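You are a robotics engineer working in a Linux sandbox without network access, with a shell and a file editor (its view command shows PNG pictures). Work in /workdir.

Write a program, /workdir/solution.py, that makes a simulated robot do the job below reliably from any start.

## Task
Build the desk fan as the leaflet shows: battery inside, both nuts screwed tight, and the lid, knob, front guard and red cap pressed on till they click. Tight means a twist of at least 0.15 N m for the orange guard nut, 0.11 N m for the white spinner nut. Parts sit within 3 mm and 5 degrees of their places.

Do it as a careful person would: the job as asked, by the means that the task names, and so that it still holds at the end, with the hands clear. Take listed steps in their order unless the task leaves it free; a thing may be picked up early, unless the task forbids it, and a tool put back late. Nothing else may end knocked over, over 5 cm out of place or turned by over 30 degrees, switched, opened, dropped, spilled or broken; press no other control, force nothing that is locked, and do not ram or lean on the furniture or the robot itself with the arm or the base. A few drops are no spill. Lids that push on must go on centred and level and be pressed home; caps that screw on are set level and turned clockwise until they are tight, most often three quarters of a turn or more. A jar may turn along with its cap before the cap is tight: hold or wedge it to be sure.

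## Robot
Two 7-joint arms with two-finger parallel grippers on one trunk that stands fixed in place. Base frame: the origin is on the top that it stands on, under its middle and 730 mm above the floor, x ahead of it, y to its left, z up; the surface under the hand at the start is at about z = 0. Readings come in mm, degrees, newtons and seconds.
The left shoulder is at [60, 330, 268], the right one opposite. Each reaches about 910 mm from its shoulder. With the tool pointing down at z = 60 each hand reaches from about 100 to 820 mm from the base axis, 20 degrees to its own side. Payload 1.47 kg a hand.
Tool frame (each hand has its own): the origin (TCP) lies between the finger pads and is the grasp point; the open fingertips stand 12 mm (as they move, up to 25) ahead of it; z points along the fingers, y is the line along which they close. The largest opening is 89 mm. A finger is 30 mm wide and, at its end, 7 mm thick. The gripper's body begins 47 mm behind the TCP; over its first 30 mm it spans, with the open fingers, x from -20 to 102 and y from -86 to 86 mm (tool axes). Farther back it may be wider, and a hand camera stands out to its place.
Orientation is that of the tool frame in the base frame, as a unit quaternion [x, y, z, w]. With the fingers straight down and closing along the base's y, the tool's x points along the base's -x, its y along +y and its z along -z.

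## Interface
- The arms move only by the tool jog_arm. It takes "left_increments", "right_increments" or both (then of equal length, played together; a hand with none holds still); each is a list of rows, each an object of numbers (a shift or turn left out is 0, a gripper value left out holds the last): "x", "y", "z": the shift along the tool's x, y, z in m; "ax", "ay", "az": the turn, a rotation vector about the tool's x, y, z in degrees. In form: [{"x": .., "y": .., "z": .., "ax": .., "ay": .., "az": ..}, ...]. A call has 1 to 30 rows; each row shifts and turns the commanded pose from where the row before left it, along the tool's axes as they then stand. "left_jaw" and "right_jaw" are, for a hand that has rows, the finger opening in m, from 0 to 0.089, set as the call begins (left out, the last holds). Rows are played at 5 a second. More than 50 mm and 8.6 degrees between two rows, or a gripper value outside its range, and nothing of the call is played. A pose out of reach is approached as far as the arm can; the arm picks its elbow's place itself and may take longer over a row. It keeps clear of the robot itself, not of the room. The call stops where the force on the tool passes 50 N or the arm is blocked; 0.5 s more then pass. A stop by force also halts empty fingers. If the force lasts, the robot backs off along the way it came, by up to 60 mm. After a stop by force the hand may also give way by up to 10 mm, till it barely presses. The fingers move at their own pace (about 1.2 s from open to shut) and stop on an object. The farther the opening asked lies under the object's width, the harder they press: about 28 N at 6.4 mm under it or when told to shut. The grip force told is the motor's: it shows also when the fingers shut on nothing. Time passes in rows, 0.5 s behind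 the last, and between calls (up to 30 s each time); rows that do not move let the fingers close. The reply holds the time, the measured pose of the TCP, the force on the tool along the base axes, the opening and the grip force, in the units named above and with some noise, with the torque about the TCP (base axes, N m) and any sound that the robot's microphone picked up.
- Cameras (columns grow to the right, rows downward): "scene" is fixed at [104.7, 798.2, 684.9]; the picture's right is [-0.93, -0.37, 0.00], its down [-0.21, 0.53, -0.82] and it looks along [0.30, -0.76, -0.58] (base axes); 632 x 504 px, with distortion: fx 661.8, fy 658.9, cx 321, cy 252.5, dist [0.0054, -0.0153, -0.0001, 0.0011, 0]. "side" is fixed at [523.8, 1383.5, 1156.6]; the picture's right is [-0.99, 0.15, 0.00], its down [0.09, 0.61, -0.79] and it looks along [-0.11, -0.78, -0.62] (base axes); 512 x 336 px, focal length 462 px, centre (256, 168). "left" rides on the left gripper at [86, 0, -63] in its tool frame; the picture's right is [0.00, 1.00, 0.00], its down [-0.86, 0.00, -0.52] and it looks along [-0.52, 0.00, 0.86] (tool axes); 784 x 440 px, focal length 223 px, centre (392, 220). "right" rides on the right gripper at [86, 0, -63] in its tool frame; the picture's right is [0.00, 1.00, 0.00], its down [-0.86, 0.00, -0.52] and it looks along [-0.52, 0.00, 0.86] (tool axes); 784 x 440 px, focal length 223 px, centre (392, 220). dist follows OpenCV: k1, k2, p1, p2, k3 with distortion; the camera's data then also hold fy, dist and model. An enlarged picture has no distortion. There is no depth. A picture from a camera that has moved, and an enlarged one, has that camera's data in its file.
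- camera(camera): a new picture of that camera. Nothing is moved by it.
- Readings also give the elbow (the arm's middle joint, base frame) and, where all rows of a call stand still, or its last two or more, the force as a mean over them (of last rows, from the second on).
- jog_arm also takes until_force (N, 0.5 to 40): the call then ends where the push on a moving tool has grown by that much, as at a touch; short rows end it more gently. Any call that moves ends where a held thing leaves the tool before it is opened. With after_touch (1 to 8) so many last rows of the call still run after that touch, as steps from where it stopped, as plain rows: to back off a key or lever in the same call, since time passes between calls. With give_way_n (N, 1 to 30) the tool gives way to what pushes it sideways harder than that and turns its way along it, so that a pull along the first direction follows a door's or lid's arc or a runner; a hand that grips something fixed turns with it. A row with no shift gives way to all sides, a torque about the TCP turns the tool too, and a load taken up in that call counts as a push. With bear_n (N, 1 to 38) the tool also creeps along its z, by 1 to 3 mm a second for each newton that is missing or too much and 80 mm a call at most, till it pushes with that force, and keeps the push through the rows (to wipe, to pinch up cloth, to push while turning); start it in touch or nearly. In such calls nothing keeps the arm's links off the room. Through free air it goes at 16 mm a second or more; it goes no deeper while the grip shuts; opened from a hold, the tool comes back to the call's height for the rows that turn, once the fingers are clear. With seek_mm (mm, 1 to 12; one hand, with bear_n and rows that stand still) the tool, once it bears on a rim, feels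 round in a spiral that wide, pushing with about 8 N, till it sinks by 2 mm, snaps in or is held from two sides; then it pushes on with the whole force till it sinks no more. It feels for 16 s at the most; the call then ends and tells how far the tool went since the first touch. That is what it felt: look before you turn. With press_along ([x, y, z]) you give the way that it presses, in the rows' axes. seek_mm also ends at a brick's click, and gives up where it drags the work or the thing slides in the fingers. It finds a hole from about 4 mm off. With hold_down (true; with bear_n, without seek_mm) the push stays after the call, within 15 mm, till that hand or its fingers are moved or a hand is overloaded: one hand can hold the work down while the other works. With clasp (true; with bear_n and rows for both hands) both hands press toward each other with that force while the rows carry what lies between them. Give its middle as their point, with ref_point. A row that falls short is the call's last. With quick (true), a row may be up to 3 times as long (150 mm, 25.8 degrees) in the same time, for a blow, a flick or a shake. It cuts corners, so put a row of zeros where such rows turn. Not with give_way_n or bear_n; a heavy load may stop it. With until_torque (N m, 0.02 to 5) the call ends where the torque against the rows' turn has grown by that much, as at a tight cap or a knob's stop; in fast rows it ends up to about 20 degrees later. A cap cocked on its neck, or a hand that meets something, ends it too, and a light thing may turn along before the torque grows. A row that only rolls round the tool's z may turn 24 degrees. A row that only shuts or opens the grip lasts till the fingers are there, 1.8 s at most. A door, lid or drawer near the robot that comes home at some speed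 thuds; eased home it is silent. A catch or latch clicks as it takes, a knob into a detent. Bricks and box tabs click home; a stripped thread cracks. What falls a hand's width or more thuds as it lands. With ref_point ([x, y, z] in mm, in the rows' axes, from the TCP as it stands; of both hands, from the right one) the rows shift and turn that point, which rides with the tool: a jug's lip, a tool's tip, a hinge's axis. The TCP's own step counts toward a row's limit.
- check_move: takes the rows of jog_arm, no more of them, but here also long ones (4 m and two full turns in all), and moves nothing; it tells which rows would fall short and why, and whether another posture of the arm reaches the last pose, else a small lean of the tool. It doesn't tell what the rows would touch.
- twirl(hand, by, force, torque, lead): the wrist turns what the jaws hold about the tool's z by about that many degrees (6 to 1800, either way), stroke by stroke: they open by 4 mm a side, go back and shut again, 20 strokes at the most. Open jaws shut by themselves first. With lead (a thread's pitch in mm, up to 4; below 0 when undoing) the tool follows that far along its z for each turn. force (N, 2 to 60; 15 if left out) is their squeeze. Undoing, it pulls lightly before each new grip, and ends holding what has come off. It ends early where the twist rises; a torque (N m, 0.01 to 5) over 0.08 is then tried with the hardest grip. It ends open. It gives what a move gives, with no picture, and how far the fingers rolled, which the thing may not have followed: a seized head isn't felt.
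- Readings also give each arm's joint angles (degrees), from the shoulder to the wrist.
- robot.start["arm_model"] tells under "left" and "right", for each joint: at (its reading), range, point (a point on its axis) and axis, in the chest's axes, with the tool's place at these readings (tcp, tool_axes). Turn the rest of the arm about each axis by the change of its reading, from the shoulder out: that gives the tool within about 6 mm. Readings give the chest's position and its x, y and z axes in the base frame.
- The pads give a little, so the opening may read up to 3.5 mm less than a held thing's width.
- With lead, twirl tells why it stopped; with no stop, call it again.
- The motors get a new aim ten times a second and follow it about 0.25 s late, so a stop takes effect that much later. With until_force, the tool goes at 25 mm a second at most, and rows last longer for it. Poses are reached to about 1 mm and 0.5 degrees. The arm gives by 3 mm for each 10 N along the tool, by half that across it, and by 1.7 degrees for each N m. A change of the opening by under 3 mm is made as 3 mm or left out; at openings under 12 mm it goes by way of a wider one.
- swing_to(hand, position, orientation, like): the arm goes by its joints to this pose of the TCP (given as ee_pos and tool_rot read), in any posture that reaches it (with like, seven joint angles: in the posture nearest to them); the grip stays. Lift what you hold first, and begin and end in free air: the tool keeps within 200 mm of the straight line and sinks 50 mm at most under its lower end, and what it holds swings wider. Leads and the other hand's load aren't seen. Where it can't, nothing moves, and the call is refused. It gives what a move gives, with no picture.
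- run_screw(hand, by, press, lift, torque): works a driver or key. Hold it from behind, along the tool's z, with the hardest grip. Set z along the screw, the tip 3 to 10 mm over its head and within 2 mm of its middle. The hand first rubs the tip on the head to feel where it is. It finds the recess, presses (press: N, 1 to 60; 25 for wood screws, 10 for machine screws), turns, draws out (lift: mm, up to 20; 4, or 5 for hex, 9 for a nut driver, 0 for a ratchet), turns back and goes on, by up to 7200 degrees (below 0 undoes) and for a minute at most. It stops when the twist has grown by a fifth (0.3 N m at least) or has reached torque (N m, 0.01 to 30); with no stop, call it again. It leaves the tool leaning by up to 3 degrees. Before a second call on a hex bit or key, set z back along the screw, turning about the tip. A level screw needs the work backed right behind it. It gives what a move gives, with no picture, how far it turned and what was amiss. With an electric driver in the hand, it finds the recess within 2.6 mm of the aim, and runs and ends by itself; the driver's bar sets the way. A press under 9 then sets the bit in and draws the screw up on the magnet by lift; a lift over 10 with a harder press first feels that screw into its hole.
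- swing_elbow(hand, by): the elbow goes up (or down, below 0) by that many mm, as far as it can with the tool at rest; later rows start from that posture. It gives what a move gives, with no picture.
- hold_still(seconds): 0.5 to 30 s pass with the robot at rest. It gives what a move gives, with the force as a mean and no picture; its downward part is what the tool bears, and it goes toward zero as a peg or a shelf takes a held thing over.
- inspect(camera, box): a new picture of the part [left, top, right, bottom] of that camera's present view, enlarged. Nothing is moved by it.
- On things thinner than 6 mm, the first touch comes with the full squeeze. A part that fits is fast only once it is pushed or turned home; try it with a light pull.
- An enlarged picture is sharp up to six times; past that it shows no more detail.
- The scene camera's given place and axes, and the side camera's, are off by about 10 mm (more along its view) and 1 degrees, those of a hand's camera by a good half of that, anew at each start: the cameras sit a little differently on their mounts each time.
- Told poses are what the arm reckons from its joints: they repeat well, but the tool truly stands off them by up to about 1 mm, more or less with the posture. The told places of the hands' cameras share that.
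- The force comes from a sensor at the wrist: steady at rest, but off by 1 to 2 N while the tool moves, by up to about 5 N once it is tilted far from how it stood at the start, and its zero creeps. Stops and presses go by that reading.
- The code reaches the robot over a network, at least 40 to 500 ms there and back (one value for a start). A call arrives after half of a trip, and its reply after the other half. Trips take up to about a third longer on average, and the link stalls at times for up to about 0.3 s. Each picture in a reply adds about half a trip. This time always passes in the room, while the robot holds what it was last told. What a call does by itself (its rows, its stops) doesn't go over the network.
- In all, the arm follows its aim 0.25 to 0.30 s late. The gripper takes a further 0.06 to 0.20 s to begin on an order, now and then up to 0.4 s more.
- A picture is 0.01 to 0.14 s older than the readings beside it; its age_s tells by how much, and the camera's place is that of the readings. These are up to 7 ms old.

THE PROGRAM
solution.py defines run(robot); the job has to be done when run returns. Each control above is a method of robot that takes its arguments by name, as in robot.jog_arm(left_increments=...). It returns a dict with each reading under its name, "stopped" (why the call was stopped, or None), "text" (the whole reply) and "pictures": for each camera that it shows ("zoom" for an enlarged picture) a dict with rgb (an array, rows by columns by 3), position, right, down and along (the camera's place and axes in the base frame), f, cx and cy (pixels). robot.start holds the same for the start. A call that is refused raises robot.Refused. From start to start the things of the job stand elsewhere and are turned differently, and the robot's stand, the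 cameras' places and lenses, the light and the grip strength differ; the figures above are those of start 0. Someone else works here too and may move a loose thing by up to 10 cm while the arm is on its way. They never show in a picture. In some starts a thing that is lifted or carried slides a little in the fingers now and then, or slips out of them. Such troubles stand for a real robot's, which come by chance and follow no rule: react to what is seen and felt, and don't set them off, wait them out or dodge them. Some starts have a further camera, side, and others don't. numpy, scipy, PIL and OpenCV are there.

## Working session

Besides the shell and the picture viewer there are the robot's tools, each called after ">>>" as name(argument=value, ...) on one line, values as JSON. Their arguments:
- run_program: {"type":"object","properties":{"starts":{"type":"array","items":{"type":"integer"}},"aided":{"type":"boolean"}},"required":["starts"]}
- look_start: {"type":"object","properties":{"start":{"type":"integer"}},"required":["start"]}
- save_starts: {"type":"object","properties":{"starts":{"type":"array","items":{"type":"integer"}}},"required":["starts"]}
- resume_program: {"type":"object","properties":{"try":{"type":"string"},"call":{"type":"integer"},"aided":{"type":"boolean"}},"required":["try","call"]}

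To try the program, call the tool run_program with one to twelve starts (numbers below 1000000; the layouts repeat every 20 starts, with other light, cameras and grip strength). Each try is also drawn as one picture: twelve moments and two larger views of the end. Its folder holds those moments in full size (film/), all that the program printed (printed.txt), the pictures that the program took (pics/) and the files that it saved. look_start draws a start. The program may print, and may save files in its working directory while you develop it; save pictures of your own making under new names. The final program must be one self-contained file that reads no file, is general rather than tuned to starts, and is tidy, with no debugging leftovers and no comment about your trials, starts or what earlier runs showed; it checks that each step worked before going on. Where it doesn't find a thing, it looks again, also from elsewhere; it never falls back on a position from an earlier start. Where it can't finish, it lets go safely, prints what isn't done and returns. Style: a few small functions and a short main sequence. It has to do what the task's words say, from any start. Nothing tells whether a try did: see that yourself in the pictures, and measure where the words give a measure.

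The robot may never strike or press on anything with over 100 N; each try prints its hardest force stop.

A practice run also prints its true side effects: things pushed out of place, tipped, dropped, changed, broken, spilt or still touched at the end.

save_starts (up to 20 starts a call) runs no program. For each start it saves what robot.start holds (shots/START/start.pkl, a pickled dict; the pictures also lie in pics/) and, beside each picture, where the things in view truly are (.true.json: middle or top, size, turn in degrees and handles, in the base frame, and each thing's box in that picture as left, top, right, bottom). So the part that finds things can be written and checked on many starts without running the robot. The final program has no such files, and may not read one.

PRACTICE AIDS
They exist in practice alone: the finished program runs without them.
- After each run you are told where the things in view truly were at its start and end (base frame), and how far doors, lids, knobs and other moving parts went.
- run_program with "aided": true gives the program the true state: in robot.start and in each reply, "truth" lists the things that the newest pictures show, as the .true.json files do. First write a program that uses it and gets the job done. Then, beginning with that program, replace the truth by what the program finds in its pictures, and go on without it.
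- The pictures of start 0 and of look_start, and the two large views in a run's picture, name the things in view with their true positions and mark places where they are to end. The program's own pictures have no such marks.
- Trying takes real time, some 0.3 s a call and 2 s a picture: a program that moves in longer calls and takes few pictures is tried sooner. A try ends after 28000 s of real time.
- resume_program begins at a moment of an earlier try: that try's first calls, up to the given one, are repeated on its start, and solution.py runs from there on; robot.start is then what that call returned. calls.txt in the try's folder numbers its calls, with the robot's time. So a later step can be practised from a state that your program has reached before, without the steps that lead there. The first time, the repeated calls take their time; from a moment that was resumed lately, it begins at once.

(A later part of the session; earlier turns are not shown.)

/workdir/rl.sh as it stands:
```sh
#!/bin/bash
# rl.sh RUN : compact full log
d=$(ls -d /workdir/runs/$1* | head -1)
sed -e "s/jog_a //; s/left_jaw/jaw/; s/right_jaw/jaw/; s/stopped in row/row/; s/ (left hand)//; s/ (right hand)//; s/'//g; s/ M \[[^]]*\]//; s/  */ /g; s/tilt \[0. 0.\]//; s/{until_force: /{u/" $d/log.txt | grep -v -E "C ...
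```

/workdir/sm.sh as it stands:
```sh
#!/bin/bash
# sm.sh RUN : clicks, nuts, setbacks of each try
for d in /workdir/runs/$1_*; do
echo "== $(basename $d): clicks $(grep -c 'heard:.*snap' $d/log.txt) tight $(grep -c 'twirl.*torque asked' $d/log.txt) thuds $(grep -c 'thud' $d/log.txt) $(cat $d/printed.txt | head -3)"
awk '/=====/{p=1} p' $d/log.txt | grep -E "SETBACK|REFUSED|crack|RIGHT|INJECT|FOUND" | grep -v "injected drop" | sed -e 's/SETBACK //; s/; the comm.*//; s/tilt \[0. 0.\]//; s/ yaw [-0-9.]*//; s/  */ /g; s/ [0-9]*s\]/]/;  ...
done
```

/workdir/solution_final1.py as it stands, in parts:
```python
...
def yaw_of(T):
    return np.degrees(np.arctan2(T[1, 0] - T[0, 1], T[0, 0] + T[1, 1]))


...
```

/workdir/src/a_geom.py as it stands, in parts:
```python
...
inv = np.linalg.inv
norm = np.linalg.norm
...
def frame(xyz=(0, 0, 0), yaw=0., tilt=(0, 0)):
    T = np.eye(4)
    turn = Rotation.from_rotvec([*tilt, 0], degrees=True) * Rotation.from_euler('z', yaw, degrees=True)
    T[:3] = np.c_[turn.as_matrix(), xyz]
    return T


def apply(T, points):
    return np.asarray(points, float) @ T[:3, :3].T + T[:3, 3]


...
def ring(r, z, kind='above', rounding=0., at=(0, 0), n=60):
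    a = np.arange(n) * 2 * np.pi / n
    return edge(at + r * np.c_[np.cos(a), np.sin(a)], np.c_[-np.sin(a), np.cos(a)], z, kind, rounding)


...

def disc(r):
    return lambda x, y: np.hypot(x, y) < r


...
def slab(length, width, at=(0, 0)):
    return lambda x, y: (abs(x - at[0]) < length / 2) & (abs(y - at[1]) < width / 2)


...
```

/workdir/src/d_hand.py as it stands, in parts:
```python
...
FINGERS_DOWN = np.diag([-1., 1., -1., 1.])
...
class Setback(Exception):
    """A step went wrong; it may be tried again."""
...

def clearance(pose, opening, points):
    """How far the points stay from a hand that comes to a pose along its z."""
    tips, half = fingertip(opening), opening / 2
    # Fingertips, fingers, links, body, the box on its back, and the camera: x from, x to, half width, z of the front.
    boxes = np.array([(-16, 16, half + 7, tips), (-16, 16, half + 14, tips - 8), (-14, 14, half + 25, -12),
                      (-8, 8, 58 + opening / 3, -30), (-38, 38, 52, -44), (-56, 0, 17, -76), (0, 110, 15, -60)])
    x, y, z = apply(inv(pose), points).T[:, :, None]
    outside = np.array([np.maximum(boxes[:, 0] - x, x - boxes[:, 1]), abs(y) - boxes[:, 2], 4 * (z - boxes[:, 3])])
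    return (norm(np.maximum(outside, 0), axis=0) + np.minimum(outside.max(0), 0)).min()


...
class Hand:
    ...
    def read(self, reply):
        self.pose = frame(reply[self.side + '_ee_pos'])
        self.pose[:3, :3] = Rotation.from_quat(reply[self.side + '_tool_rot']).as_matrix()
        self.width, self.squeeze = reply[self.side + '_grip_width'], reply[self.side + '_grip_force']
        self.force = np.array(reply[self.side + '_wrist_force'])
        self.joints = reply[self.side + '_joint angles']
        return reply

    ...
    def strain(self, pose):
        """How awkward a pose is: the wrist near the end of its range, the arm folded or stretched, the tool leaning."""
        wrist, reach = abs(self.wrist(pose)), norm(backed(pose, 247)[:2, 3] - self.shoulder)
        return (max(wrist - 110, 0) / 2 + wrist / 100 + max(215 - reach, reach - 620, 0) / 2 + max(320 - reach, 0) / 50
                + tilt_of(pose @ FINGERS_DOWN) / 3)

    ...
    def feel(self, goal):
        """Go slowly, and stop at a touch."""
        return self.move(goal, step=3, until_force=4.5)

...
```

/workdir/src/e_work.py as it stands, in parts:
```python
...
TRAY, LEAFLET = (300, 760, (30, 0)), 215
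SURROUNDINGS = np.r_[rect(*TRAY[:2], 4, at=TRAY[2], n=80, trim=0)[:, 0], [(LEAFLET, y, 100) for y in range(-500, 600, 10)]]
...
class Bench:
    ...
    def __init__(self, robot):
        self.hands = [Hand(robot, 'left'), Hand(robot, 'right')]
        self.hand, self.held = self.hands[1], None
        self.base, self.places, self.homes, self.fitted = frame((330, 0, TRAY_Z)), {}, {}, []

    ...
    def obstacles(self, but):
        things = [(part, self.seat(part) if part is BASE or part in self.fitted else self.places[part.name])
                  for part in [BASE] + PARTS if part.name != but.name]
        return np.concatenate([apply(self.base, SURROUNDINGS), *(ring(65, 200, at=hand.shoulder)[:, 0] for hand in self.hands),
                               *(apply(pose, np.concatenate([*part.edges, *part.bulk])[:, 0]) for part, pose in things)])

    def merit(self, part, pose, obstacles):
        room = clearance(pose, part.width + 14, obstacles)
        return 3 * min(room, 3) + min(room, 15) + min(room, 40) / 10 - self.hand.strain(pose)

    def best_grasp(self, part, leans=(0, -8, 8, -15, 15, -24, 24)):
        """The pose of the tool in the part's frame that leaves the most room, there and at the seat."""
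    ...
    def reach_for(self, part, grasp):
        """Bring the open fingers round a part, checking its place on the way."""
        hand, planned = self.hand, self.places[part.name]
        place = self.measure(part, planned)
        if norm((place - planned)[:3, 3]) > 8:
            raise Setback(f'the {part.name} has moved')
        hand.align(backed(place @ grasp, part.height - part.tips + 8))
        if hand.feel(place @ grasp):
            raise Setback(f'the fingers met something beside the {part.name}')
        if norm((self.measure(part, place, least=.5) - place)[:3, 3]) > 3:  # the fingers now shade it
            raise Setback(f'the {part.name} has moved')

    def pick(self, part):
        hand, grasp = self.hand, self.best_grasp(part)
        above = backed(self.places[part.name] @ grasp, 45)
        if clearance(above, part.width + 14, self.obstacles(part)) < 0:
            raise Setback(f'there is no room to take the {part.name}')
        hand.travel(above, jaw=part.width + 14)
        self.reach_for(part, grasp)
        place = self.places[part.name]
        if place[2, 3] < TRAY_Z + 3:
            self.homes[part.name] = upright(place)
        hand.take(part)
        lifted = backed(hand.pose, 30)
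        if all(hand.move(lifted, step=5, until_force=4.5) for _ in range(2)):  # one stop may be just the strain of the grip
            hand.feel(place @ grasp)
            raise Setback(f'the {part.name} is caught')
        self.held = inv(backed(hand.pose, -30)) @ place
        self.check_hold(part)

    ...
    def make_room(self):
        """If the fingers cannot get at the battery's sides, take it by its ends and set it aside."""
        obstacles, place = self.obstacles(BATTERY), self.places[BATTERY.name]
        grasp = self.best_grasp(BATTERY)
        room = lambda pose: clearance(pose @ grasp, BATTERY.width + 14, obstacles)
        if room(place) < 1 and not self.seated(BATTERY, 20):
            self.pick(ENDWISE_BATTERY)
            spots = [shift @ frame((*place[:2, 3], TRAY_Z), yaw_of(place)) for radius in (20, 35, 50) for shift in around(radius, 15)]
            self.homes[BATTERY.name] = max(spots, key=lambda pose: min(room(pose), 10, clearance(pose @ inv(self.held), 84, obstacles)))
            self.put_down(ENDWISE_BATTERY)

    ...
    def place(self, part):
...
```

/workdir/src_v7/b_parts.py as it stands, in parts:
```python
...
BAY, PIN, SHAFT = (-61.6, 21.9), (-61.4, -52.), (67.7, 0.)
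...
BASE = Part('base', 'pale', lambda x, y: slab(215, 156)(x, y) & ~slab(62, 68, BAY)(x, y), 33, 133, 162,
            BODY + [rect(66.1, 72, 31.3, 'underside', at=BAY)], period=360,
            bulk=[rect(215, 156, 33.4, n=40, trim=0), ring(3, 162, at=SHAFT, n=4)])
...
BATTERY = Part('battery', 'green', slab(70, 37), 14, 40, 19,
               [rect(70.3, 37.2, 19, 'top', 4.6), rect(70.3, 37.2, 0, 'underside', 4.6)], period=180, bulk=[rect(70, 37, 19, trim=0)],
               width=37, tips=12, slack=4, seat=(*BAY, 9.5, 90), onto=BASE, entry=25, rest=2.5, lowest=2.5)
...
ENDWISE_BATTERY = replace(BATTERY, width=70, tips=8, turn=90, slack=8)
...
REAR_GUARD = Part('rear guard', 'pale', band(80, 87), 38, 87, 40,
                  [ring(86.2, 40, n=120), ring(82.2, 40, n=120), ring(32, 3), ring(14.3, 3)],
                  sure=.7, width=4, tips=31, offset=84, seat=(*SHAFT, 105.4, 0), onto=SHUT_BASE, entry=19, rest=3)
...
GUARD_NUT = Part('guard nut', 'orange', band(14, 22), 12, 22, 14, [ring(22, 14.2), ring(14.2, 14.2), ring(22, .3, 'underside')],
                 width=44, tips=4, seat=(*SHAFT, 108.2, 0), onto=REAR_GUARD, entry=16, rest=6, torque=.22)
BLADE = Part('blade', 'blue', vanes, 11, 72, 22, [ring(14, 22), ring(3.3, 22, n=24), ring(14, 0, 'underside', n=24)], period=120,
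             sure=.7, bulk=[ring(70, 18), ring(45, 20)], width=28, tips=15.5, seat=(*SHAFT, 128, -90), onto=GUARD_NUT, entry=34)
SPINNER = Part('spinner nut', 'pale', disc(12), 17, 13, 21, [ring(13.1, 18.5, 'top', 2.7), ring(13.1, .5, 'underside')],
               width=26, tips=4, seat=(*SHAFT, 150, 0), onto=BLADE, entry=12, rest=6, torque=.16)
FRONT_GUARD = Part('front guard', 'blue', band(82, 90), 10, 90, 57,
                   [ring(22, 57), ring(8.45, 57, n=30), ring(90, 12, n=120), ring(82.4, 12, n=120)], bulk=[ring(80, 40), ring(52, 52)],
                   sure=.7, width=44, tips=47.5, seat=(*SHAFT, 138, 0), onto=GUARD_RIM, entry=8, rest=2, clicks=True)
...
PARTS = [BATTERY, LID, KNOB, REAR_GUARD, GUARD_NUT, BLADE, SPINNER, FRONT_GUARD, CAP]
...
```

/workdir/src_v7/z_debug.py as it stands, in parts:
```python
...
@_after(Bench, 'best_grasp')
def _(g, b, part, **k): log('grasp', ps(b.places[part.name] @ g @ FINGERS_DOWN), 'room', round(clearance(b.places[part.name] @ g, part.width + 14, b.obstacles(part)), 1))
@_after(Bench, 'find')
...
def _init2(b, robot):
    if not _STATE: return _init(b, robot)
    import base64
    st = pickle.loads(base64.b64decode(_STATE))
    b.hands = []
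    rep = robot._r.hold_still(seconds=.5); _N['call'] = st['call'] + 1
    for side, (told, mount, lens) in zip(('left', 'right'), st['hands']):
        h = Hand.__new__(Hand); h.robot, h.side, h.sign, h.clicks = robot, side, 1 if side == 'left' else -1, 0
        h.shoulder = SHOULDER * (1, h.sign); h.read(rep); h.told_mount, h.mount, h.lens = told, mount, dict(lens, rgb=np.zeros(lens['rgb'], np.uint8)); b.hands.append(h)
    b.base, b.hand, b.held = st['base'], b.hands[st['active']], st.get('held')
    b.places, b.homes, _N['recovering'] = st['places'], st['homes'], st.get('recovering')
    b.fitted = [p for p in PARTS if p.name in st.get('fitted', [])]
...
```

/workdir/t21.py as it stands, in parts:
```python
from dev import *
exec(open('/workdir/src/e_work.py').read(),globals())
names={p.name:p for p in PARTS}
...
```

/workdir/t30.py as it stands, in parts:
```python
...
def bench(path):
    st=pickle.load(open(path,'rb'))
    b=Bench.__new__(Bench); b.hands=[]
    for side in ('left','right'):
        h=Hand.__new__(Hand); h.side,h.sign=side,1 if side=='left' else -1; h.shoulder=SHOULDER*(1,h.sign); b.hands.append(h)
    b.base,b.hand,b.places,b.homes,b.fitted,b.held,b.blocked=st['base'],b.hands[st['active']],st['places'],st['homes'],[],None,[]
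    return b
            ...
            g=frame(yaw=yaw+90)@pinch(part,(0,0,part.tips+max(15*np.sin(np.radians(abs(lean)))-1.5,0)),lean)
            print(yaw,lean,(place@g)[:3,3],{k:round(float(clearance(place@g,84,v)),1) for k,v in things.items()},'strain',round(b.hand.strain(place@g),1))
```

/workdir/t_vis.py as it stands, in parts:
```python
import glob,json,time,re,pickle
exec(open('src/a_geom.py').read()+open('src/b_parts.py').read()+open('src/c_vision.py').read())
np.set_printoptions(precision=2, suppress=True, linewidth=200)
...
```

```bash
cd /workdir && python3 - <<'E'
def edit(p,*pairs):
    s=open(p).read()
    for old,new in pairs:
        assert s.count(old)==1,old
        s=s.replace(old,new)
    open(p,'w').write(s)
edit('src/a_geom.py',('''def disc(r):
''','''def cover(shape, z, radii):
    """Samples all over a plan."""
    samples = np.concatenate([ring(r, z, n=120) for r in radii])
    return samples[shape(*samples[:, 0, :2].T)]


def disc(r):
'''))
edit('src/b_parts.py',('''             sure=.7, bulk=[ring(70, 18), ring(45, 20)], width=28, tips=15.5, seat=(*SHAFT, 128, -90), onto=GUARD_NUT, entry=34)
''','''             bulk=[cover(vanes, 20, range(30, 71, 8))],
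             sure=.7, width=28, tips=15.5, seat=(*SHAFT, 128, -90), onto=GUARD_NUT, entry=34)
'''))
edit('src/d_hand.py',('''def clearance(pose, opening, points):
    """How far the points stay from a hand that comes to a pose along its z."""
''','''def clearances(pose, opening, things):
    """How far each thing, given by points, stays from a hand that comes to a pose along its z."""
'''),('''    x, y, z = apply(inv(pose), points).T[:, :, None]
''','''    x, y, z = apply(inv(pose), np.concatenate(things)).T[:, :, None]
'''),('''    return (norm(np.maximum(outside, 0), axis=0) + np.minimum(outside.max(0), 0)).min()
''','''    gaps = (norm(np.maximum(outside, 0), axis=0) + np.minimum(outside.max(0), 0)).min(1)
    return np.minimum.reduceat(gaps, np.cumsum([0, *map(len, things[:-1])]))
'''))
edit('src/e_work.py',('''        self.hand, self.held = self.hands[1], None
''','''        self.hand, self.held, self.blocked = self.hands[1], None, []
'''),('''        return np.concatenate([apply(self.base, SURROUNDINGS), *(ring(65, 200, at=hand.shoulder)[:, 0] for hand in self.hands),
                               *(apply(pose, np.concatenate([*part.edges, *part.bulk])[:, 0]) for part, pose in things)])
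''','''        return [apply(self.base, SURROUNDINGS), *(ring(65, 200, at=hand.shoulder)[:, 0] for hand in self.hands),
                *(apply(pose, np.concatenate([*part.edges, *part.bulk])[:, 0]) for part, pose in things)]
'''),('''        room = clearance(pose, part.width + 14, obstacles)
        return 3 * min(room, 3) + min(room, 15) + min(room, 40) / 10 - self.hand.strain(pose)
''','''        """High for a pose with room round the hand, that is easy for the arm and has not been found blocked."""
        rooms = clearances(pose, part.width + 14, obstacles)
        failures = sum(np.allclose(pose[:3], blocked[:3], atol=[.1, .1, .1, 8]) for blocked in self.blocked)
        return (3 * np.minimum(rooms - 3, 0).sum() + min(*rooms, 15) + min(*rooms, 40) / 10
                - self.hand.strain(pose) - 20 * failures)
'''),('''        if hand.feel(place @ grasp):
            raise Setback(f'the fingers met''','''        if hand.feel(place @ grasp):
            self.blocked.append(place @ grasp)
            raise Setback(f'the fingers met'''),
('''        if clearance(above, part.width + 14, self.obstacles(part)) < 0:
''','''        if min(clearances(above, part.width + 14, self.obstacles(part))) < 0:
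'''),('''        room = lambda pose: clearance(pose @ grasp, BATTERY.width + 14, obstacles)
''','''        room = lambda pose: min(clearances(pose @ grasp, BATTERY.width + 14, obstacles))
'''),('''min(room(pose), 10, clearance(pose @ inv(self.held), 84, obstacles)))''','''min(room(pose), 10, *clearances(pose @ inv(self.held), 84, obstacles)))'''))
edit('src/z_debug.py',("round(clearance(b.places[part.name] @ g, part.width + 14, b.obstacles(part)), 1)","round(min(clearances(b.places[part.name] @ g, part.width + 14, b.obstacles(part))), 1)"),
("    b.base, b.hand, b.held = st['base']","    b.blocked = []\n    b.base, b.hand, b.held = st['base']"))
E
sed -i 's/round(float(clearance(place@g,84,v)),1)/round(float(clearances(place@g,84,[v])[0]),1)/' t30.py
python3 t30.py | head -7
cat > t31.py <<'E'
from t30 import *
import time
from scipy.spatial import cKDTree
rng=np.random.default_rng(int(sys.argv[1]))
def footprint(p,pose):
    g=np.mgrid[-135:135:3,-135:135:3].reshape(2,-1).T
    shape={REAR_GUARD:disc(87),FRONT_GUARD:disc(90),GUARD_NUT:disc(22),BASE:slab(215,156)}.get(p,p.shape)
    g=g[shape(*g.T)]
    return apply(pose,np.c_[g,g[:,0]*0])[:,:2]
states=['runs/037_start67/state_68.pkl','runs/037_start81/state_%s.pkl']
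import glob
states=[min(glob.glob(f'runs/037_start{s}/state_*.pkl'),key=lambda f:int(f.split('_')[-1][:-4])) for s in (67,80,81,85)]
bad=0;n=0
for part in [BATTERY]*3+PARTS:
  for k in range(5):
    b=bench(states[rng.integers(4)]); b.fitted=PARTS[:PARTS.index(part)]
    others=cKDTree(np.concatenate([footprint(p,b.base if p is BASE else b.places[p.name]) for p in [BASE]+PARTS[PARTS.index(part)+1:]]))
    for _ in range(500):
        a,r=rng.uniform(0,7),rng.uniform(20,100)
        pose=frame((r*np.cos(a),r*np.sin(a),0))@b.places[part.name]
        fp=footprint(part,pose); gap=others.query(fp)[0].min()
        on=slab(*TRAY)(*apply(inv(b.base),np.c_[fp,fp[:,0]*0])[:,:2].T).all()
        if on and 8<gap<(25 if _<400 else 999): break
    else: continue
    b.places[part.name]=pose; b.hand=min(b.hands,key=lambda h:norm(pose[:2,3]-h.shoulder))
    t=time.time(); g=b.best_grasp(part); room=min(clearances(pose@g,part.width+14,b.obstacles(part))); used=part
    if part is BATTERY and room<1:
        used=ENDWISE_BATTERY; g=b.best_grasp(used); room=min(clearances(pose@g,84,b.obstacles(part)))
    n+=1; bad+=room<0
    if room<2 or b.hand.strain(pose@g)>15: print(part.name,used.width,(inv(b.base)@pose)[:2,3],'gap',round(gap),'room',round(room,1),'strain',round(b.hand.strain(pose@g),1),'t',round(time.time()-t,1),flush=True)
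print('negative',bad,'of',n)
E
(OMP_NUM_THREADS=1 python3 t31.py 1 > o1.txt & OMP_NUM_THREADS=1 python3 t31.py 2 > o2.txt; wait); cat o1.txt o2.txt
```

```text
0 0 [331.1 110.6  30.5] {'base': -14.3, 'blade': 22.9, 'rear guard': 70.5} strain 0.5
0 -8 [331.  108.   30.9] {'base': -14.3, 'blade': 24.2, 'rear guard': 74.1} strain 3.2
0 8 [331.1 113.1  30.9] {'base': -11.8, 'blade': 21.0, 'rear guard': 65.3} strain 3.2
0 -15 [331.  105.8  32.2] {'base': -14.3, 'blade': 32.0, 'rear guard': 75.3} strain 5.5
0 15 [331.2 115.3  32.2] {'base': 20.0, 'blade': 19.1, 'rear guard': 59.0} strain 5.7
0 -24 [330.9 103.   33.5] {'base': -14.5, 'blade': 42.8, 'rear guard': 94.5} strain 8.5
0 24 [331.3 118.1  33.5] {'base': 21.0, 'blade': 16.6, 'rear guard': 31.2} strain 9.0
battery 70 [ 10.2 110.9] gap 18 room 1.9 strain 0.5 t 0.1
battery 70 [135.8 161.8] gap 18 room -3.4 strain 3.2 t 0.1
battery 70 [129.5 164.3] gap 15 room -0.5 strain 0.6 t 0.1
battery 70 [138.7 171.1] gap 9 room -4.1 strain 3.2 t 0.1
negative 3 of 60
battery 37 [117.4 155.3] gap 24 room 1.0 strain 3.0 t 0.1
guard nut 44 [  63.7 -152.8] gap 21 room 2.0 strain 0.2 t 2.3
guard nut 44 [  68.5 -104.2] gap 8 room -0.5 strain 8.9 t 2.0
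spinner nut 26 [  76.2 -100.7] gap 17 room -0.1 strain 8.9 t 1.3
negative 2 of 60
```

```bash
cd /workdir && python3 - <<'E'
from t30 import *
b=bench('runs/038_start67/state_115.pkl'); part=ENDWISE_BATTERY; place=b.places['battery']
for i in range(4):
    g=b.best_grasp(part); print((place@g)[:3,3], round(yaw_of(place@g@FINGERS_DOWN)), round(min(clearances(place@g,84,b.obstacles(part))),1)); b.blocked.append(place@g)
E
./build.sh e_work.py st67.pkl
```

```text
[331.2 115.3  32.2] 89 19.1
[331.1 110.6  30.5] -91 15.1
[331.3 118.1  33.5] 89 16.6
[331.1 113.1  30.9] -91 18.2
1080 ../solution.py
```

>>> resume_program(try="036_start67", call=93)

```text
start 67: the program ran to its end; ended at 1421 s after 427 calls; force stops 0; side effects: none; picture: runs/039_start67/film.png
truly, at the start (base frame, mm): desk fan base middle [284.0, 0.0, 85.0], turned -90.0 degrees; green battery pack middle [389.0, 135.0, 14.0], turned 0.0 degrees; white rear guard middle [368.0, 282.0, 24.0], turned -90.0 degrees; blue fan blade middle [240.0, 161.0, 15.0], turned -120.0 degrees; grey battery lid middle [224.0, -152.0, 14.0], turned -90.0 degrees; yellow speed knob middle [214.0, -240.0, 13.0], turned -90.0 degrees; orange guard nut middle [324.0, -135.0, 11.0], turned -90.0 degrees; white spinner nut middle [399.0, -135.0, 15.0], turned -90.0 degrees; blue rimmed front guard middle [366.0, -282.0, 33.0], turned -90.0 degrees; red centre cap middle [214.0, -310.0, 13.0], turned -90.0 degrees; black parts tray middle [314.0, 0.0, 4.0], turned -90.0 degrees; fan leaflet middle [581.0, 305.0, 133.0], turned -91.0 degrees
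truly, at the end (base frame, mm): desk fan base middle [285.0, 2.0, 85.0], turned -90.0 degrees; green battery pack middle [223.0, 24.0, 23.0], turned -90.0 degrees; white rear guard middle [351.0, 2.0, 129.0], turned -121.0 degrees; blue fan blade middle [359.0, 10.0, 143.0], turned 52.0 degrees; grey battery lid middle [223.0, 24.0, 43.0], turned -90.0 degrees; yellow speed knob middle [223.0, -50.0, 47.0], turned -46.0 degrees; orange guard nut middle [352.0, 2.0, 119.0], turned 35.0 degrees; white spinner nut middle [352.0, 2.0, 164.0], turned 59.0 degrees; blue rimmed front guard middle [351.0, 2.0, 171.0], turned -61.0 degrees; red centre cap middle [351.0, 2.0, 201.0], turned -60.0 degrees; fan leaflet middle [581.0, 305.0, 133.0], turned -91.0 degrees
```

```bash
cd /workdir && ./sm.sh 039; ./rl.sh 039_start67 100 135 130 | grep -E "grasp|TOUCH|setb| q 0\.[0-7]"; rm -rf src_v8; cp -r src src_v8; ./build.sh e_work.py
```

```text
== 039_start67: clicks 4 tight 2 thuds 0 
[ 99] FOUND battery 0 [331. 112.1 4. ] 
[100] FOUND rear guard 0 [367.6 282.5 4. ] 
[105] FOUND blade 0 [245.3 169.7 4. ] 
[119] the battery is caught
[124] FOUND battery 0 [331.3 111.9 4. ] 
[125] FOUND rear guard 0 [367.8 281.9 4. ] 
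[130] FOUND blade 0 [245.4 169.8 4. ] 
[101 218s] fit blade [245.16 171.03 4. ] yaw -0.2  q 0.47 moved [0.4 0.68 0. ]
[105 232s] grasp [331. 112.17 40.17] yaw 178.8  room -5.8
[105 232s] grasp [331.1 116.94 32.22] yaw 88.8 tilt [-15. 0.32] room 17.6
[119 263s] setback the battery is caught
[126 270s] fit blade [245.62 170.47 4. ] yaw -0.0  q 0.40 moved [0.24 0.72 0. ]
[130 284s] grasp [331.36 111.91 40.17] yaw 178.8  room -6.0
[130 284s] grasp [331.45 116.69 32.22] yaw 88.8 tilt [-15. 0.3] room 18.0
1079 ../solution.py
```

>>> run_program(starts=[89,90,91,92,93,94,95,96,97,98,99,104])

```text
start 89: the program ran to its end; ended at 1178 s after 449 calls; force stops 0; side effects: none; picture: runs/040_start89/film.png
truly, at the start (base frame, mm): desk fan base middle [284.0, 0.0, 85.0], turned -90.0 degrees; green battery pack middle [389.0, 135.0, 14.0], turned 0.0 degrees; white rear guard middle [368.0, 282.0, 24.0], turned -90.0 degrees; blue fan blade middle [240.0, 161.0, 15.0], turned -120.0 degrees; grey battery lid middle [224.0, -152.0, 14.0], turned -90.0 degrees; yellow speed knob middle [214.0, -240.0, 13.0], turned -90.0 degrees; orange guard nut middle [324.0, -135.0, 11.0], turned -90.0 degrees; white spinner nut middle [399.0, -135.0, 15.0], turned -90.0 degrees; blue rimmed front guard middle [366.0, -282.0, 33.0], turned -90.0 degrees; red centre cap middle [214.0, -310.0, 13.0], turned -90.0 degrees; black parts tray middle [314.0, 0.0, 4.0], turned -90.0 degrees
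truly, at the end (base frame, mm): desk fan base middle [284.0, 0.0, 85.0], turned -90.0 degrees; green battery pack middle [223.0, 23.0, 23.0], turned -90.0 degrees; white rear guard middle [352.0, 0.0, 129.0], turned -106.0 degrees; blue fan blade middle [344.0, 8.0, 143.0], turned 138.0 degrees; grey battery lid middle [223.0, 23.0, 43.0], turned -90.0 degrees; yellow speed knob middle [223.0, -51.0, 47.0], turned -45.0 degrees; orange guard nut middle [352.0, 0.0, 119.0], turned 81.0 degrees; white spinner nut middle [352.0, 0.0, 164.0], turned 59.0 degrees; blue rimmed front guard middle [352.0, 0.0, 171.0], turned -60.0 degrees; red centre cap middle [352.0, 0.0, 201.0], turned -59.0 degrees; fan leaflet middle [583.0, 340.0, 133.0], turned -90.0 degrees

start 90: the program ran to its end; ended at 1221 s after 396 calls; force stops 0; side effects: none; picture: runs/040_start90/film.png
truly, at the start (base frame, mm): desk fan base middle [284.0, 0.0, 85.0], turned -90.0 degrees; green battery pack middle [389.0, 135.0, 14.0], turned 0.0 degrees; white rear guard middle [368.0, 282.0, 24.0], turned -90.0 degrees; blue fan blade middle [240.0, 161.0, 15.0], turned -120.0 degrees; grey battery lid middle [224.0, -152.0, 14.0], turned -90.0 degrees; yellow speed knob middle [214.0, -240.0, 13.0], turned -90.0 degrees; orange guard nut middle [324.0, -135.0, 11.0], turned -90.0 degrees; white spinner nut middle [399.0, -135.0, 15.0], turned -90.0 degrees; blue rimmed front guard middle [366.0, -282.0, 33.0], turned -90.0 degrees; red centre cap middle [214.0, -310.0, 13.0], turned -90.0 degrees; black parts tray middle [314.0, 0.0, 4.0], turned -90.0 degrees; fan leaflet middle [580.0, 322.0, 133.0], turned -90.0 degrees; mailer leaflet middle [563.0, -80.0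, 783.0], turned -90.0 degrees
truly, at the end (base frame, mm): desk fan base middle [284.0, 0.0, 85.0], turned -90.0 degrees; green battery pack middle [223.0, 22.0, 23.0], turned -91.0 degrees; white rear guard middle [352.0, 0.0, 129.0], turned -107.0 degrees; blue fan blade middle [346.0, -9.0, 143.0], turned -117.0 degrees; grey battery lid middle [223.0, 22.0, 43.0], turned -90.0 degrees; yellow speed knob middle [223.0, -52.0, 47.0], turned -45.0 degrees; orange guard nut middle [352.0, 0.0, 119.0], turned 29.0 degrees; white spinner nut middle [352.0, 0.0, 164.0], turned 55.0 degrees; blue rimmed front guard middle [352.0, 0.0, 171.0], turned -61.0 degrees; red centre cap middle [352.0, 0.0, 201.0], turned -59.0 degrees; fan leaflet middle [580.0, 322.0, 133.0], turned -90.0 degrees

start 91: the program ran to its end; ended at 1097 s after 420 calls; force stops 0; side effects: none; picture: runs/040_start91/film.png
truly, at the start (base frame, mm): desk fan base middle [334.0, -100.0, 85.0], turned -90.0 degrees; green battery pack middle [439.0, 35.0, 14.0], turned 0.0 degrees; white rear guard middle [418.0, 182.0, 24.0], turned -90.0 degrees; blue fan blade middle [290.0, 61.0, 15.0], turned -120.0 degrees; grey battery lid middle [274.0, -252.0, 14.0], turned -90.0 degrees; yellow speed knob middle [264.0, -340.0, 13.0], turned -90.0 degrees; orange guard nut middle [374.0, -235.0, 11.0], turned -90.0 degrees; white spinner nut middle [449.0, -235.0, 15.0], turned -90.0 degrees; blue rimmed front guard middle [416.0, -382.0, 33.0], turned -90.0 degrees; red centre cap middle [264.0, -410.0, 13.0], turned -90.0 degrees; fan leaflet middle [631.0, 210.0, 133.0], turned -90.0 degrees; black parts tray middle [364.0, -100.0, 4.0], turned -90.0 degrees
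truly, at the end (base frame, mm): desk fan base middle [334.0, -101.0, 85.0], turned -91.0 degrees; green battery pack middle [273.0, -79.0, 23.0], turned -91.0 degrees; white rear guard middle [401.0, -103.0, 129.0], turned -122.0 degrees; blue fan blade middle [411.0, -96.0, 143.0], turned 41.0 degrees; grey battery lid middle [273.0, -78.0, 43.0], turned -91.0 degrees; yellow speed knob middle [272.0, -152.0, 47.0], turned -1.0 degrees; orange guard nut middle [402.0, -102.0, 119.0], turned 29.0 degrees; white spinner nut middle [402.0, -102.0, 164.0], turned 16.0 degrees; blue rimmed front guard middle [401.0, -103.0, 171.0], turned -45.0 degrees; red centre cap middle [401.0, -103.0, 201.0], turned -60.0 degrees; fan leaflet middle [631.0, 210.0, 133.0], turned -90.0 degrees; black parts tray middle [365.0, -100.0, 4.0], turned -90.0 degrees

start 92: the program ran to its end; ended at 1224 s after 433 calls; force stops 0; side effects: none; picture: runs/040_start92/film.png
truly, at the start (base frame, mm): desk fan base middle [284.0, 0.0, 85.0], turned -90.0 degrees; green battery pack middle [389.0, 135.0, 14.0], turned 0.0 degrees; white rear guard middle [368.0, 282.0, 24.0], turned -90.0 degrees; blue fan blade middle [240.0, 161.0, 15.0], turned -120.0 degrees; grey battery lid middle [224.0, -152.0, 14.0], turned -90.0 degrees; yellow speed knob middle [214.0, -240.0, 13.0], turned -90.0 degrees; orange guard nut middle [324.0, -135.0, 11.0], turned -90.0 degrees; white spinner nut middle [399.0, -135.0, 15.0], turned -90.0 degrees; blue rimmed front guard middle [366.0, -282.0, 33.0], turned -90.0 degrees; red centre cap middle [214.0, -310.0, 13.0], turned -90.0 degrees; black parts tray middle [314.0, 0.0, 4.0], turned -90.0 degrees; fan leaflet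 middle [581.0, 310.0, 133.0], turned -90.0 degrees
truly, at the end (base frame, mm): desk fan base middle [284.0, 1.0, 85.0], turned -90.0 degrees; green battery pack middle [222.0, 22.0, 23.0], turned -90.0 degrees; white rear guard middle [351.0, 0.0, 129.0], turned -122.0 degrees; blue fan blade middle [342.0, 8.0, 143.0], turned 146.0 degrees; grey battery lid middle [222.0, 23.0, 43.0], turned -90.0 degrees; yellow speed knob middle [222.0, -51.0, 47.0], turned -46.0 degrees; orange guard nut middle [351.0, 0.0, 119.0], turned 28.0 degrees; white spinner nut middle [351.0, 0.0, 164.0], turned 13.0 degrees; blue rimmed front guard middle [351.0, 0.0, 171.0], turned -60.0 degrees; red centre cap middle [351.0, 0.0, 201.0], turned -45.0 degrees; fan leaflet middle [581.0, 310.0, 133.0], turned -90.0 degrees

start 93: the program ran to its end; ended at 1153 s after 403 calls; force stops 0; side effects: none; picture: runs/040_start93/film.png
truly, at the start (base frame, mm): desk fan base middle [334.0, -100.0, 85.0], turned -90.0 degrees; green battery pack middle [439.0, 35.0, 14.0], turned 0.0 degrees; white rear guard middle [418.0, 182.0, 24.0], turned -90.0 degrees; blue fan blade middle [290.0, 61.0, 15.0], turned -120.0 degrees; grey battery lid middle [274.0, -252.0, 14.0], turned -90.0 degrees; yellow speed knob middle [264.0, -340.0, 13.0], turned -90.0 degrees; orange guard nut middle [374.0, -235.0, 11.0], turned -90.0 degrees; white spinner nut middle [449.0, -235.0, 15.0], turned -90.0 degrees; blue rimmed front guard middle [416.0, -382.0, 33.0], turned -90.0 degrees; red centre cap middle [264.0, -410.0, 13.0], turned -90.0 degrees; black parts tray middle [364.0, -100.0, 4.0], turned -90.0 degrees; fan leaflet middle [631.0, 210.0, 133.0],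 turned -90.0 degrees
truly, at the end (base frame, mm): desk fan base middle [334.0, -100.0, 85.0], turned -90.0 degrees; green battery pack middle [273.0, -77.0, 23.0], turned -90.0 degrees; white rear guard middle [401.0, -100.0, 129.0], turned -120.0 degrees; blue fan blade middle [410.0, -92.0, 143.0], turned 52.0 degrees; grey battery lid middle [273.0, -77.0, 43.0], turned -90.0 degrees; yellow speed knob middle [273.0, -151.0, 47.0], turned 0.0 degrees; orange guard nut middle [402.0, -100.0, 119.0], turned 44.0 degrees; white spinner nut middle [402.0, -100.0, 164.0], turned 14.0 degrees; blue rimmed front guard middle [401.0, -100.0, 171.0], turned -45.0 degrees; red centre cap middle [415.0, -661.0, -717.0], turned -9.0 degrees; fan leaflet middle [631.0, 210.0, 133.0], turned -90.0 degrees; black parts tray middle [364.0, -100.0, 4.0], turned -90.0 degrees
Not done: red cap, because the red cap was not found.

start 94: the program ran to its end; ended at 1212 s after 425 calls; force stops 0; side effects: none; picture: runs/040_start94/film.png
truly, at the start (base frame, mm): desk fan base middle [284.0, 0.0, 85.0], turned -90.0 degrees; green battery pack middle [389.0, 135.0, 14.0], turned 0.0 degrees; white rear guard middle [368.0, 282.0, 24.0], turned -90.0 degrees; blue fan blade middle [240.0, 161.0, 15.0], turned -120.0 degrees; grey battery lid middle [224.0, -152.0, 14.0], turned -90.0 degrees; yellow speed knob middle [214.0, -240.0, 13.0], turned -90.0 degrees; orange guard nut middle [324.0, -135.0, 11.0], turned -90.0 degrees; white spinner nut middle [399.0, -135.0, 15.0], turned -90.0 degrees; blue rimmed front guard middle [366.0, -282.0, 33.0], turned -90.0 degrees; red centre cap middle [214.0, -310.0, 13.0], turned -90.0 degrees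; black parts tray middle [314.0, 0.0, 4.0], turned -90.0 degrees; fan leaflet middle [581.0, 310.0, 133.0], turned -90.0 degrees
truly, at the end (base frame, mm): desk fan base middle [284.0, 0.0, 85.0], turned -90.0 degrees; green battery pack middle [223.0, 21.0, 23.0], turned -90.0 degrees; white rear guard middle [351.0, -1.0, 129.0], turned -124.0 degrees; blue fan blade middle [361.0, 5.0, 143.0], turned 34.0 degrees; grey battery lid middle [222.0, 22.0, 43.0], turned -90.0 degrees; yellow speed knob middle [222.0, -52.0, 47.0], turned -47.0 degrees; orange guard nut middle [351.0, 0.0, 119.0], turned 27.0 degrees; white spinner nut middle [351.0, 0.0, 164.0], turned 15.0 degrees; blue rimmed front guard middle [351.0, -1.0, 171.0], turned -63.0 degrees; red centre cap middle [351.0, -1.0, 201.0], turned -60.0 degrees; fan leaflet middle [581.0, 310.0, 133.0], turned -90.0 degrees

start 95: the program ran to its end; ended at 1063 s after 394 calls; force stops 0; side effects: none; picture: runs/040_start95/film.png
truly, at the start (base frame, mm): desk fan base middle [284.0, 0.0, 85.0], turned -90.0 degrees; green battery pack middle [389.0, 135.0, 14.0], turned 0.0 degrees; white rear guard middle [368.0, 282.0, 24.0], turned -90.0 degrees; blue fan blade middle [240.0, 161.0, 15.0], turned -120.0 degrees; grey battery lid middle [224.0, -152.0, 14.0], turned -90.0 degrees; yellow speed knob middle [214.0, -240.0, 13.0], turned -90.0 degrees; orange guard nut middle [324.0, -135.0, 11.0], turned -90.0 degrees; white spinner nut middle [399.0, -135.0, 15.0], turned -90.0 degrees; blue rimmed front guard middle [366.0, -282.0, 33.0], turned -90.0 degrees; red centre cap middle [214.0, -310.0, 13.0], turned -90.0 degrees; black parts tray middle [314.0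, 0.0, 4.0], turned -90.0 degrees; fan leaflet middle [581.0, 310.0, 133.0], turned -90.0 degrees
truly, at the end (base frame, mm): desk fan base middle [284.0, 1.0, 85.0], turned -90.0 degrees; green battery pack middle [223.0, 22.0, 23.0], turned -91.0 degrees; white rear guard middle [352.0, -1.0, 129.0], turned -108.0 degrees; blue fan blade middle [346.0, 9.0, 143.0], turned 127.0 degrees; grey battery lid middle [223.0, 23.0, 43.0], turned -90.0 degrees; yellow speed knob middle [223.0, -51.0, 47.0], turned -48.0 degrees; orange guard nut middle [352.0, 0.0, 119.0], turned 29.0 degrees; white spinner nut middle [352.0, 0.0, 164.0], turned 13.0 degrees; blue rimmed front guard middle [352.0, -1.0, 171.0], turned -61.0 degrees; red centre cap middle [352.0, -1.0, 201.0], turned -45.0 degrees; fan leaflet middle [581.0, 310.0, 133.0], turned -90.0 degrees

start 96: the program ran to its end; ended at 1151 s after 406 calls; force stops 0; side effects: none; picture: runs/040_start96/film.png
truly, at the start (base frame, mm): desk fan base middle [284.0, 0.0, 85.0], turned -90.0 degrees; green battery pack middle [389.0, 135.0, 14.0], turned 0.0 degrees; white rear guard middle [368.0, 282.0, 24.0], turned -90.0 degrees; blue fan blade middle [240.0, 161.0, 15.0], turned -120.0 degrees; grey battery lid middle [224.0, -152.0, 14.0], turned -90.0 degrees; yellow speed knob middle [214.0, -240.0, 13.0], turned -90.0 degrees; orange guard nut middle [324.0, -135.0, 11.0], turned -90.0 degrees; white spinner nut middle [399.0, -135.0, 15.0], turned -90.0 degrees; blue rimmed front guard middle [366.0, -282.0, 33.0], turned -90.0 degrees; red centre cap middle [214.0, -310.0, 13.0], turned -90.0 degrees; black parts tray middle [314.0, 0.0, 4.0], turned -90.0 degrees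; fan leaflet middle [581.0, 310.0, 133.0], turned -90.0 degrees
truly, at the end (base frame, mm): desk fan base middle [285.0, 2.0, 85.0], turned -91.0 degrees; green battery pack middle [224.0, 25.0, 23.0], turned -90.0 degrees; white rear guard middle [352.0, 1.0, 129.0], turned -124.0 degrees; blue fan blade middle [343.0, 8.0, 143.0], turned 146.0 degrees; grey battery lid middle [224.0, 24.0, 43.0], turned -91.0 degrees; yellow speed knob middle [223.0, -50.0, 47.0], turned -46.0 degrees; orange guard nut middle [352.0, 1.0, 119.0], turned 81.0 degrees; white spinner nut middle [352.0, 1.0, 164.0], turned 21.0 degrees; blue rimmed front guard middle [352.0, 1.0, 171.0], turned -60.0 degrees; red centre cap middle [352.0, 1.0, 201.0], turned -58.0 degrees; fan leaflet middle [581.0, 310.0, 133.0], turned -90.0 degrees

start 97: the program ran to its end; ended at 1162 s after 445 calls; force stops 0; side effects: none; picture: runs/040_start97/film.png
truly, at the start (base frame, mm): desk fan base middle [284.0, 0.0, 85.0], turned -90.0 degrees; green battery pack middle [389.0, 135.0, 14.0], turned 0.0 degrees; white rear guard middle [368.0, 282.0, 24.0], turned -90.0 degrees; blue fan blade middle [240.0, 161.0, 15.0], turned -120.0 degrees; grey battery lid middle [224.0, -152.0, 14.0], turned -90.0 degrees; yellow speed knob middle [214.0, -240.0, 13.0], turned -90.0 degrees; orange guard nut middle [324.0, -135.0, 11.0], turned -90.0 degrees; white spinner nut middle [399.0, -135.0, 15.0], turned -90.0 degrees; blue rimmed front guard middle [366.0, -282.0, 33.0], turned -90.0 degrees; red centre cap middle [214.0, -310.0, 13.0], turned -90.0 degrees; black parts tray middle [314.0, 0.0, 4.0], turned -90.0 degrees; fan leaflet middle [581.0, 310.0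, 133.0], turned -90.0 degrees
truly, at the end (base frame, mm): desk fan base middle [284.0, 0.0, 85.0], turned -90.0 degrees; green battery pack middle [223.0, 22.0, 23.0], turned -90.0 degrees; white rear guard middle [351.0, -1.0, 129.0], turned -122.0 degrees; blue fan blade middle [342.0, 5.0, 143.0], turned 154.0 degrees; grey battery lid middle [223.0, 23.0, 43.0], turned -90.0 degrees; yellow speed knob middle [222.0, -51.0, 47.0], turned -45.0 degrees; orange guard nut middle [352.0, 0.0, 119.0], turned 27.0 degrees; white spinner nut middle [352.0, 0.0, 164.0], turned 14.0 degrees; blue rimmed front guard middle [351.0, -1.0, 171.0], turned -61.0 degrees; red centre cap middle [351.0, -1.0, 201.0], turned -58.0 degrees; fan leaflet middle [581.0, 310.0, 133.0], turned -90.0 degrees

start 98: the program ran to its end; ended at 1726 s after 742 calls; force stops 0; side effects: none; picture: runs/040_start98/film.png
truly, at the start (base frame, mm): desk fan base middle [284.0, 0.0, 85.0], turned -90.0 degrees; green battery pack middle [389.0, 135.0, 14.0], turned 0.0 degrees; white rear guard middle [368.0, 282.0, 24.0], turned -90.0 degrees; blue fan blade middle [240.0, 161.0, 15.0], turned -120.0 degrees; grey battery lid middle [224.0, -152.0, 14.0], turned -90.0 degrees; yellow speed knob middle [214.0, -240.0, 13.0], turned -90.0 degrees; orange guard nut middle [324.0, -135.0, 11.0], turned -90.0 degrees; white spinner nut middle [399.0, -135.0, 15.0], turned -90.0 degrees; blue rimmed front guard middle [366.0, -282.0, 33.0], turned -90.0 degrees; red centre cap middle [214.0, -310.0, 13.0], turned -90.0 degrees; black parts tray middle [314.0, 0.0, 4.0], turned -90.0 degrees; fan leaflet middle [581.0, 310.0, 133.0], turned -90.0 degrees
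truly, at the end (base frame, mm): desk fan base middle [285.0, 2.0, 85.0], turned -90.0 degrees; green battery pack middle [223.0, 23.0, 23.0], turned -90.0 degrees; white rear guard middle [352.0, 2.0, 129.0], turned -106.0 degrees; blue fan blade middle [341.0, 4.0, 143.0], turned 175.0 degrees; grey battery lid middle [223.0, 24.0, 43.0], turned -90.0 degrees; yellow speed knob middle [223.0, -50.0, 47.0], turned -45.0 degrees; orange guard nut middle [352.0, 2.0, 119.0], turned 26.0 degrees; white spinner nut middle [352.0, 2.0, 164.0], turned 17.0 degrees; blue rimmed front guard middle [352.0, 2.0, 171.0], turned -61.0 degrees; red centre cap middle [352.0, 2.0, 201.0], turned -55.0 degrees; fan leaflet middle [581.0, 310.0, 133.0], turned -90.0 degrees

start 99: the program ran to its end; ended at 1194 s after 485 calls; force stops 0; side effects: none; picture: runs/040_start99/film.png
truly, at the start (base frame, mm): desk fan base middle [284.0, 0.0, 85.0], turned -90.0 degrees; green battery pack middle [389.0, 135.0, 14.0], turned 0.0 degrees; white rear guard middle [368.0, 282.0, 24.0], turned -90.0 degrees; blue fan blade middle [240.0, 161.0, 15.0], turned -120.0 degrees; grey battery lid middle [224.0, -152.0, 14.0], turned -90.0 degrees; yellow speed knob middle [214.0, -240.0, 13.0], turned -90.0 degrees; orange guard nut middle [324.0, -135.0, 11.0], turned -90.0 degrees; white spinner nut middle [399.0, -135.0, 15.0], turned -90.0 degrees; blue rimmed front guard middle [366.0, -282.0, 33.0], turned -90.0 degrees; red centre cap middle [214.0, -310.0, 13.0], turned -90.0 degrees; black parts tray middle [314.0, 0.0, 4.0], turned -90.0 degrees; fan leaflet middle [581.0, 310.0, 133.0], turned -90.0 degrees
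truly, at the end (base frame, mm): desk fan base middle [284.0, -1.0, 85.0], turned -90.0 degrees; green battery pack middle [223.0, 21.0, 23.0], turned -90.0 degrees; white rear guard middle [351.0, -1.0, 129.0], turned -123.0 degrees; blue fan blade middle [359.0, 7.0, 143.0], turned 52.0 degrees; grey battery lid middle [223.0, 21.0, 43.0], turned -90.0 degrees; yellow speed knob middle [223.0, -53.0, 47.0], turned -45.0 degrees; orange guard nut middle [352.0, 0.0, 119.0], turned 29.0 degrees; white spinner nut middle [352.0, 0.0, 164.0], turned 16.0 degrees; blue rimmed front guard middle [351.0, -1.0, 171.0], turned -60.0 degrees; red centre cap middle [351.0, -1.0, 201.0], turned -52.0 degrees; fan leaflet middle [581.0, 310.0, 133.0], turned -90.0 degrees

start 104: the program ran to its end; ended at 1301 s after 433 calls; force stops 0; side effects: none; picture: runs/040_start104/film.png
truly, at the start (base frame, mm): desk fan base middle [282.0, -2.0, 85.0], turned -90.0 degrees; green battery pack middle [438.0, 94.0, 14.0], turned 84.0 degrees; white rear guard middle [367.0, 280.0, 24.0], turned -90.0 degrees; blue fan blade middle [239.0, 158.0, 15.0], turned -120.0 degrees; grey battery lid middle [223.0, -154.0, 14.0], turned -90.0 degrees; yellow speed knob middle [213.0, -242.0, 13.0], turned -90.0 degrees; orange guard nut middle [323.0, -137.0, 11.0], turned -90.0 degrees; white spinner nut middle [398.0, -137.0, 15.0], turned -90.0 degrees; blue rimmed front guard middle [365.0, -284.0, 33.0], turned -90.0 degrees; red centre cap middle [213.0, -312.0, 13.0], turned -90.0 degrees; black parts tray middle [313.0, -2.0, 4.0], turned -90.0 degrees; fan leaflet middle [576.0, 365.0, 133.0], turned -90.0 degrees
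truly, at the end (base frame, mm): desk fan base middle [284.0, -1.0, 85.0], turned -90.0 degrees; green battery pack middle [223.0, 21.0, 23.0], turned 90.0 degrees; white rear guard middle [351.0, -2.0, 129.0], turned -125.0 degrees; blue fan blade middle [342.0, 5.0, 143.0], turned 154.0 degrees; grey battery lid middle [223.0, 21.0, 43.0], turned -90.0 degrees; yellow speed knob middle [222.0, -53.0, 47.0], turned -45.0 degrees; orange guard nut middle [351.0, -1.0, 119.0], turned 80.0 degrees; white spinner nut middle [351.0, -1.0, 164.0], turned 16.0 degrees; blue rimmed front guard middle [351.0, -2.0, 171.0], turned -61.0 degrees; red centre cap middle [351.0, -2.0, 201.0], turned -31.0 degrees; fan leaflet middle [576.0, 365.0, 133.0], turned -90.0 degrees
```

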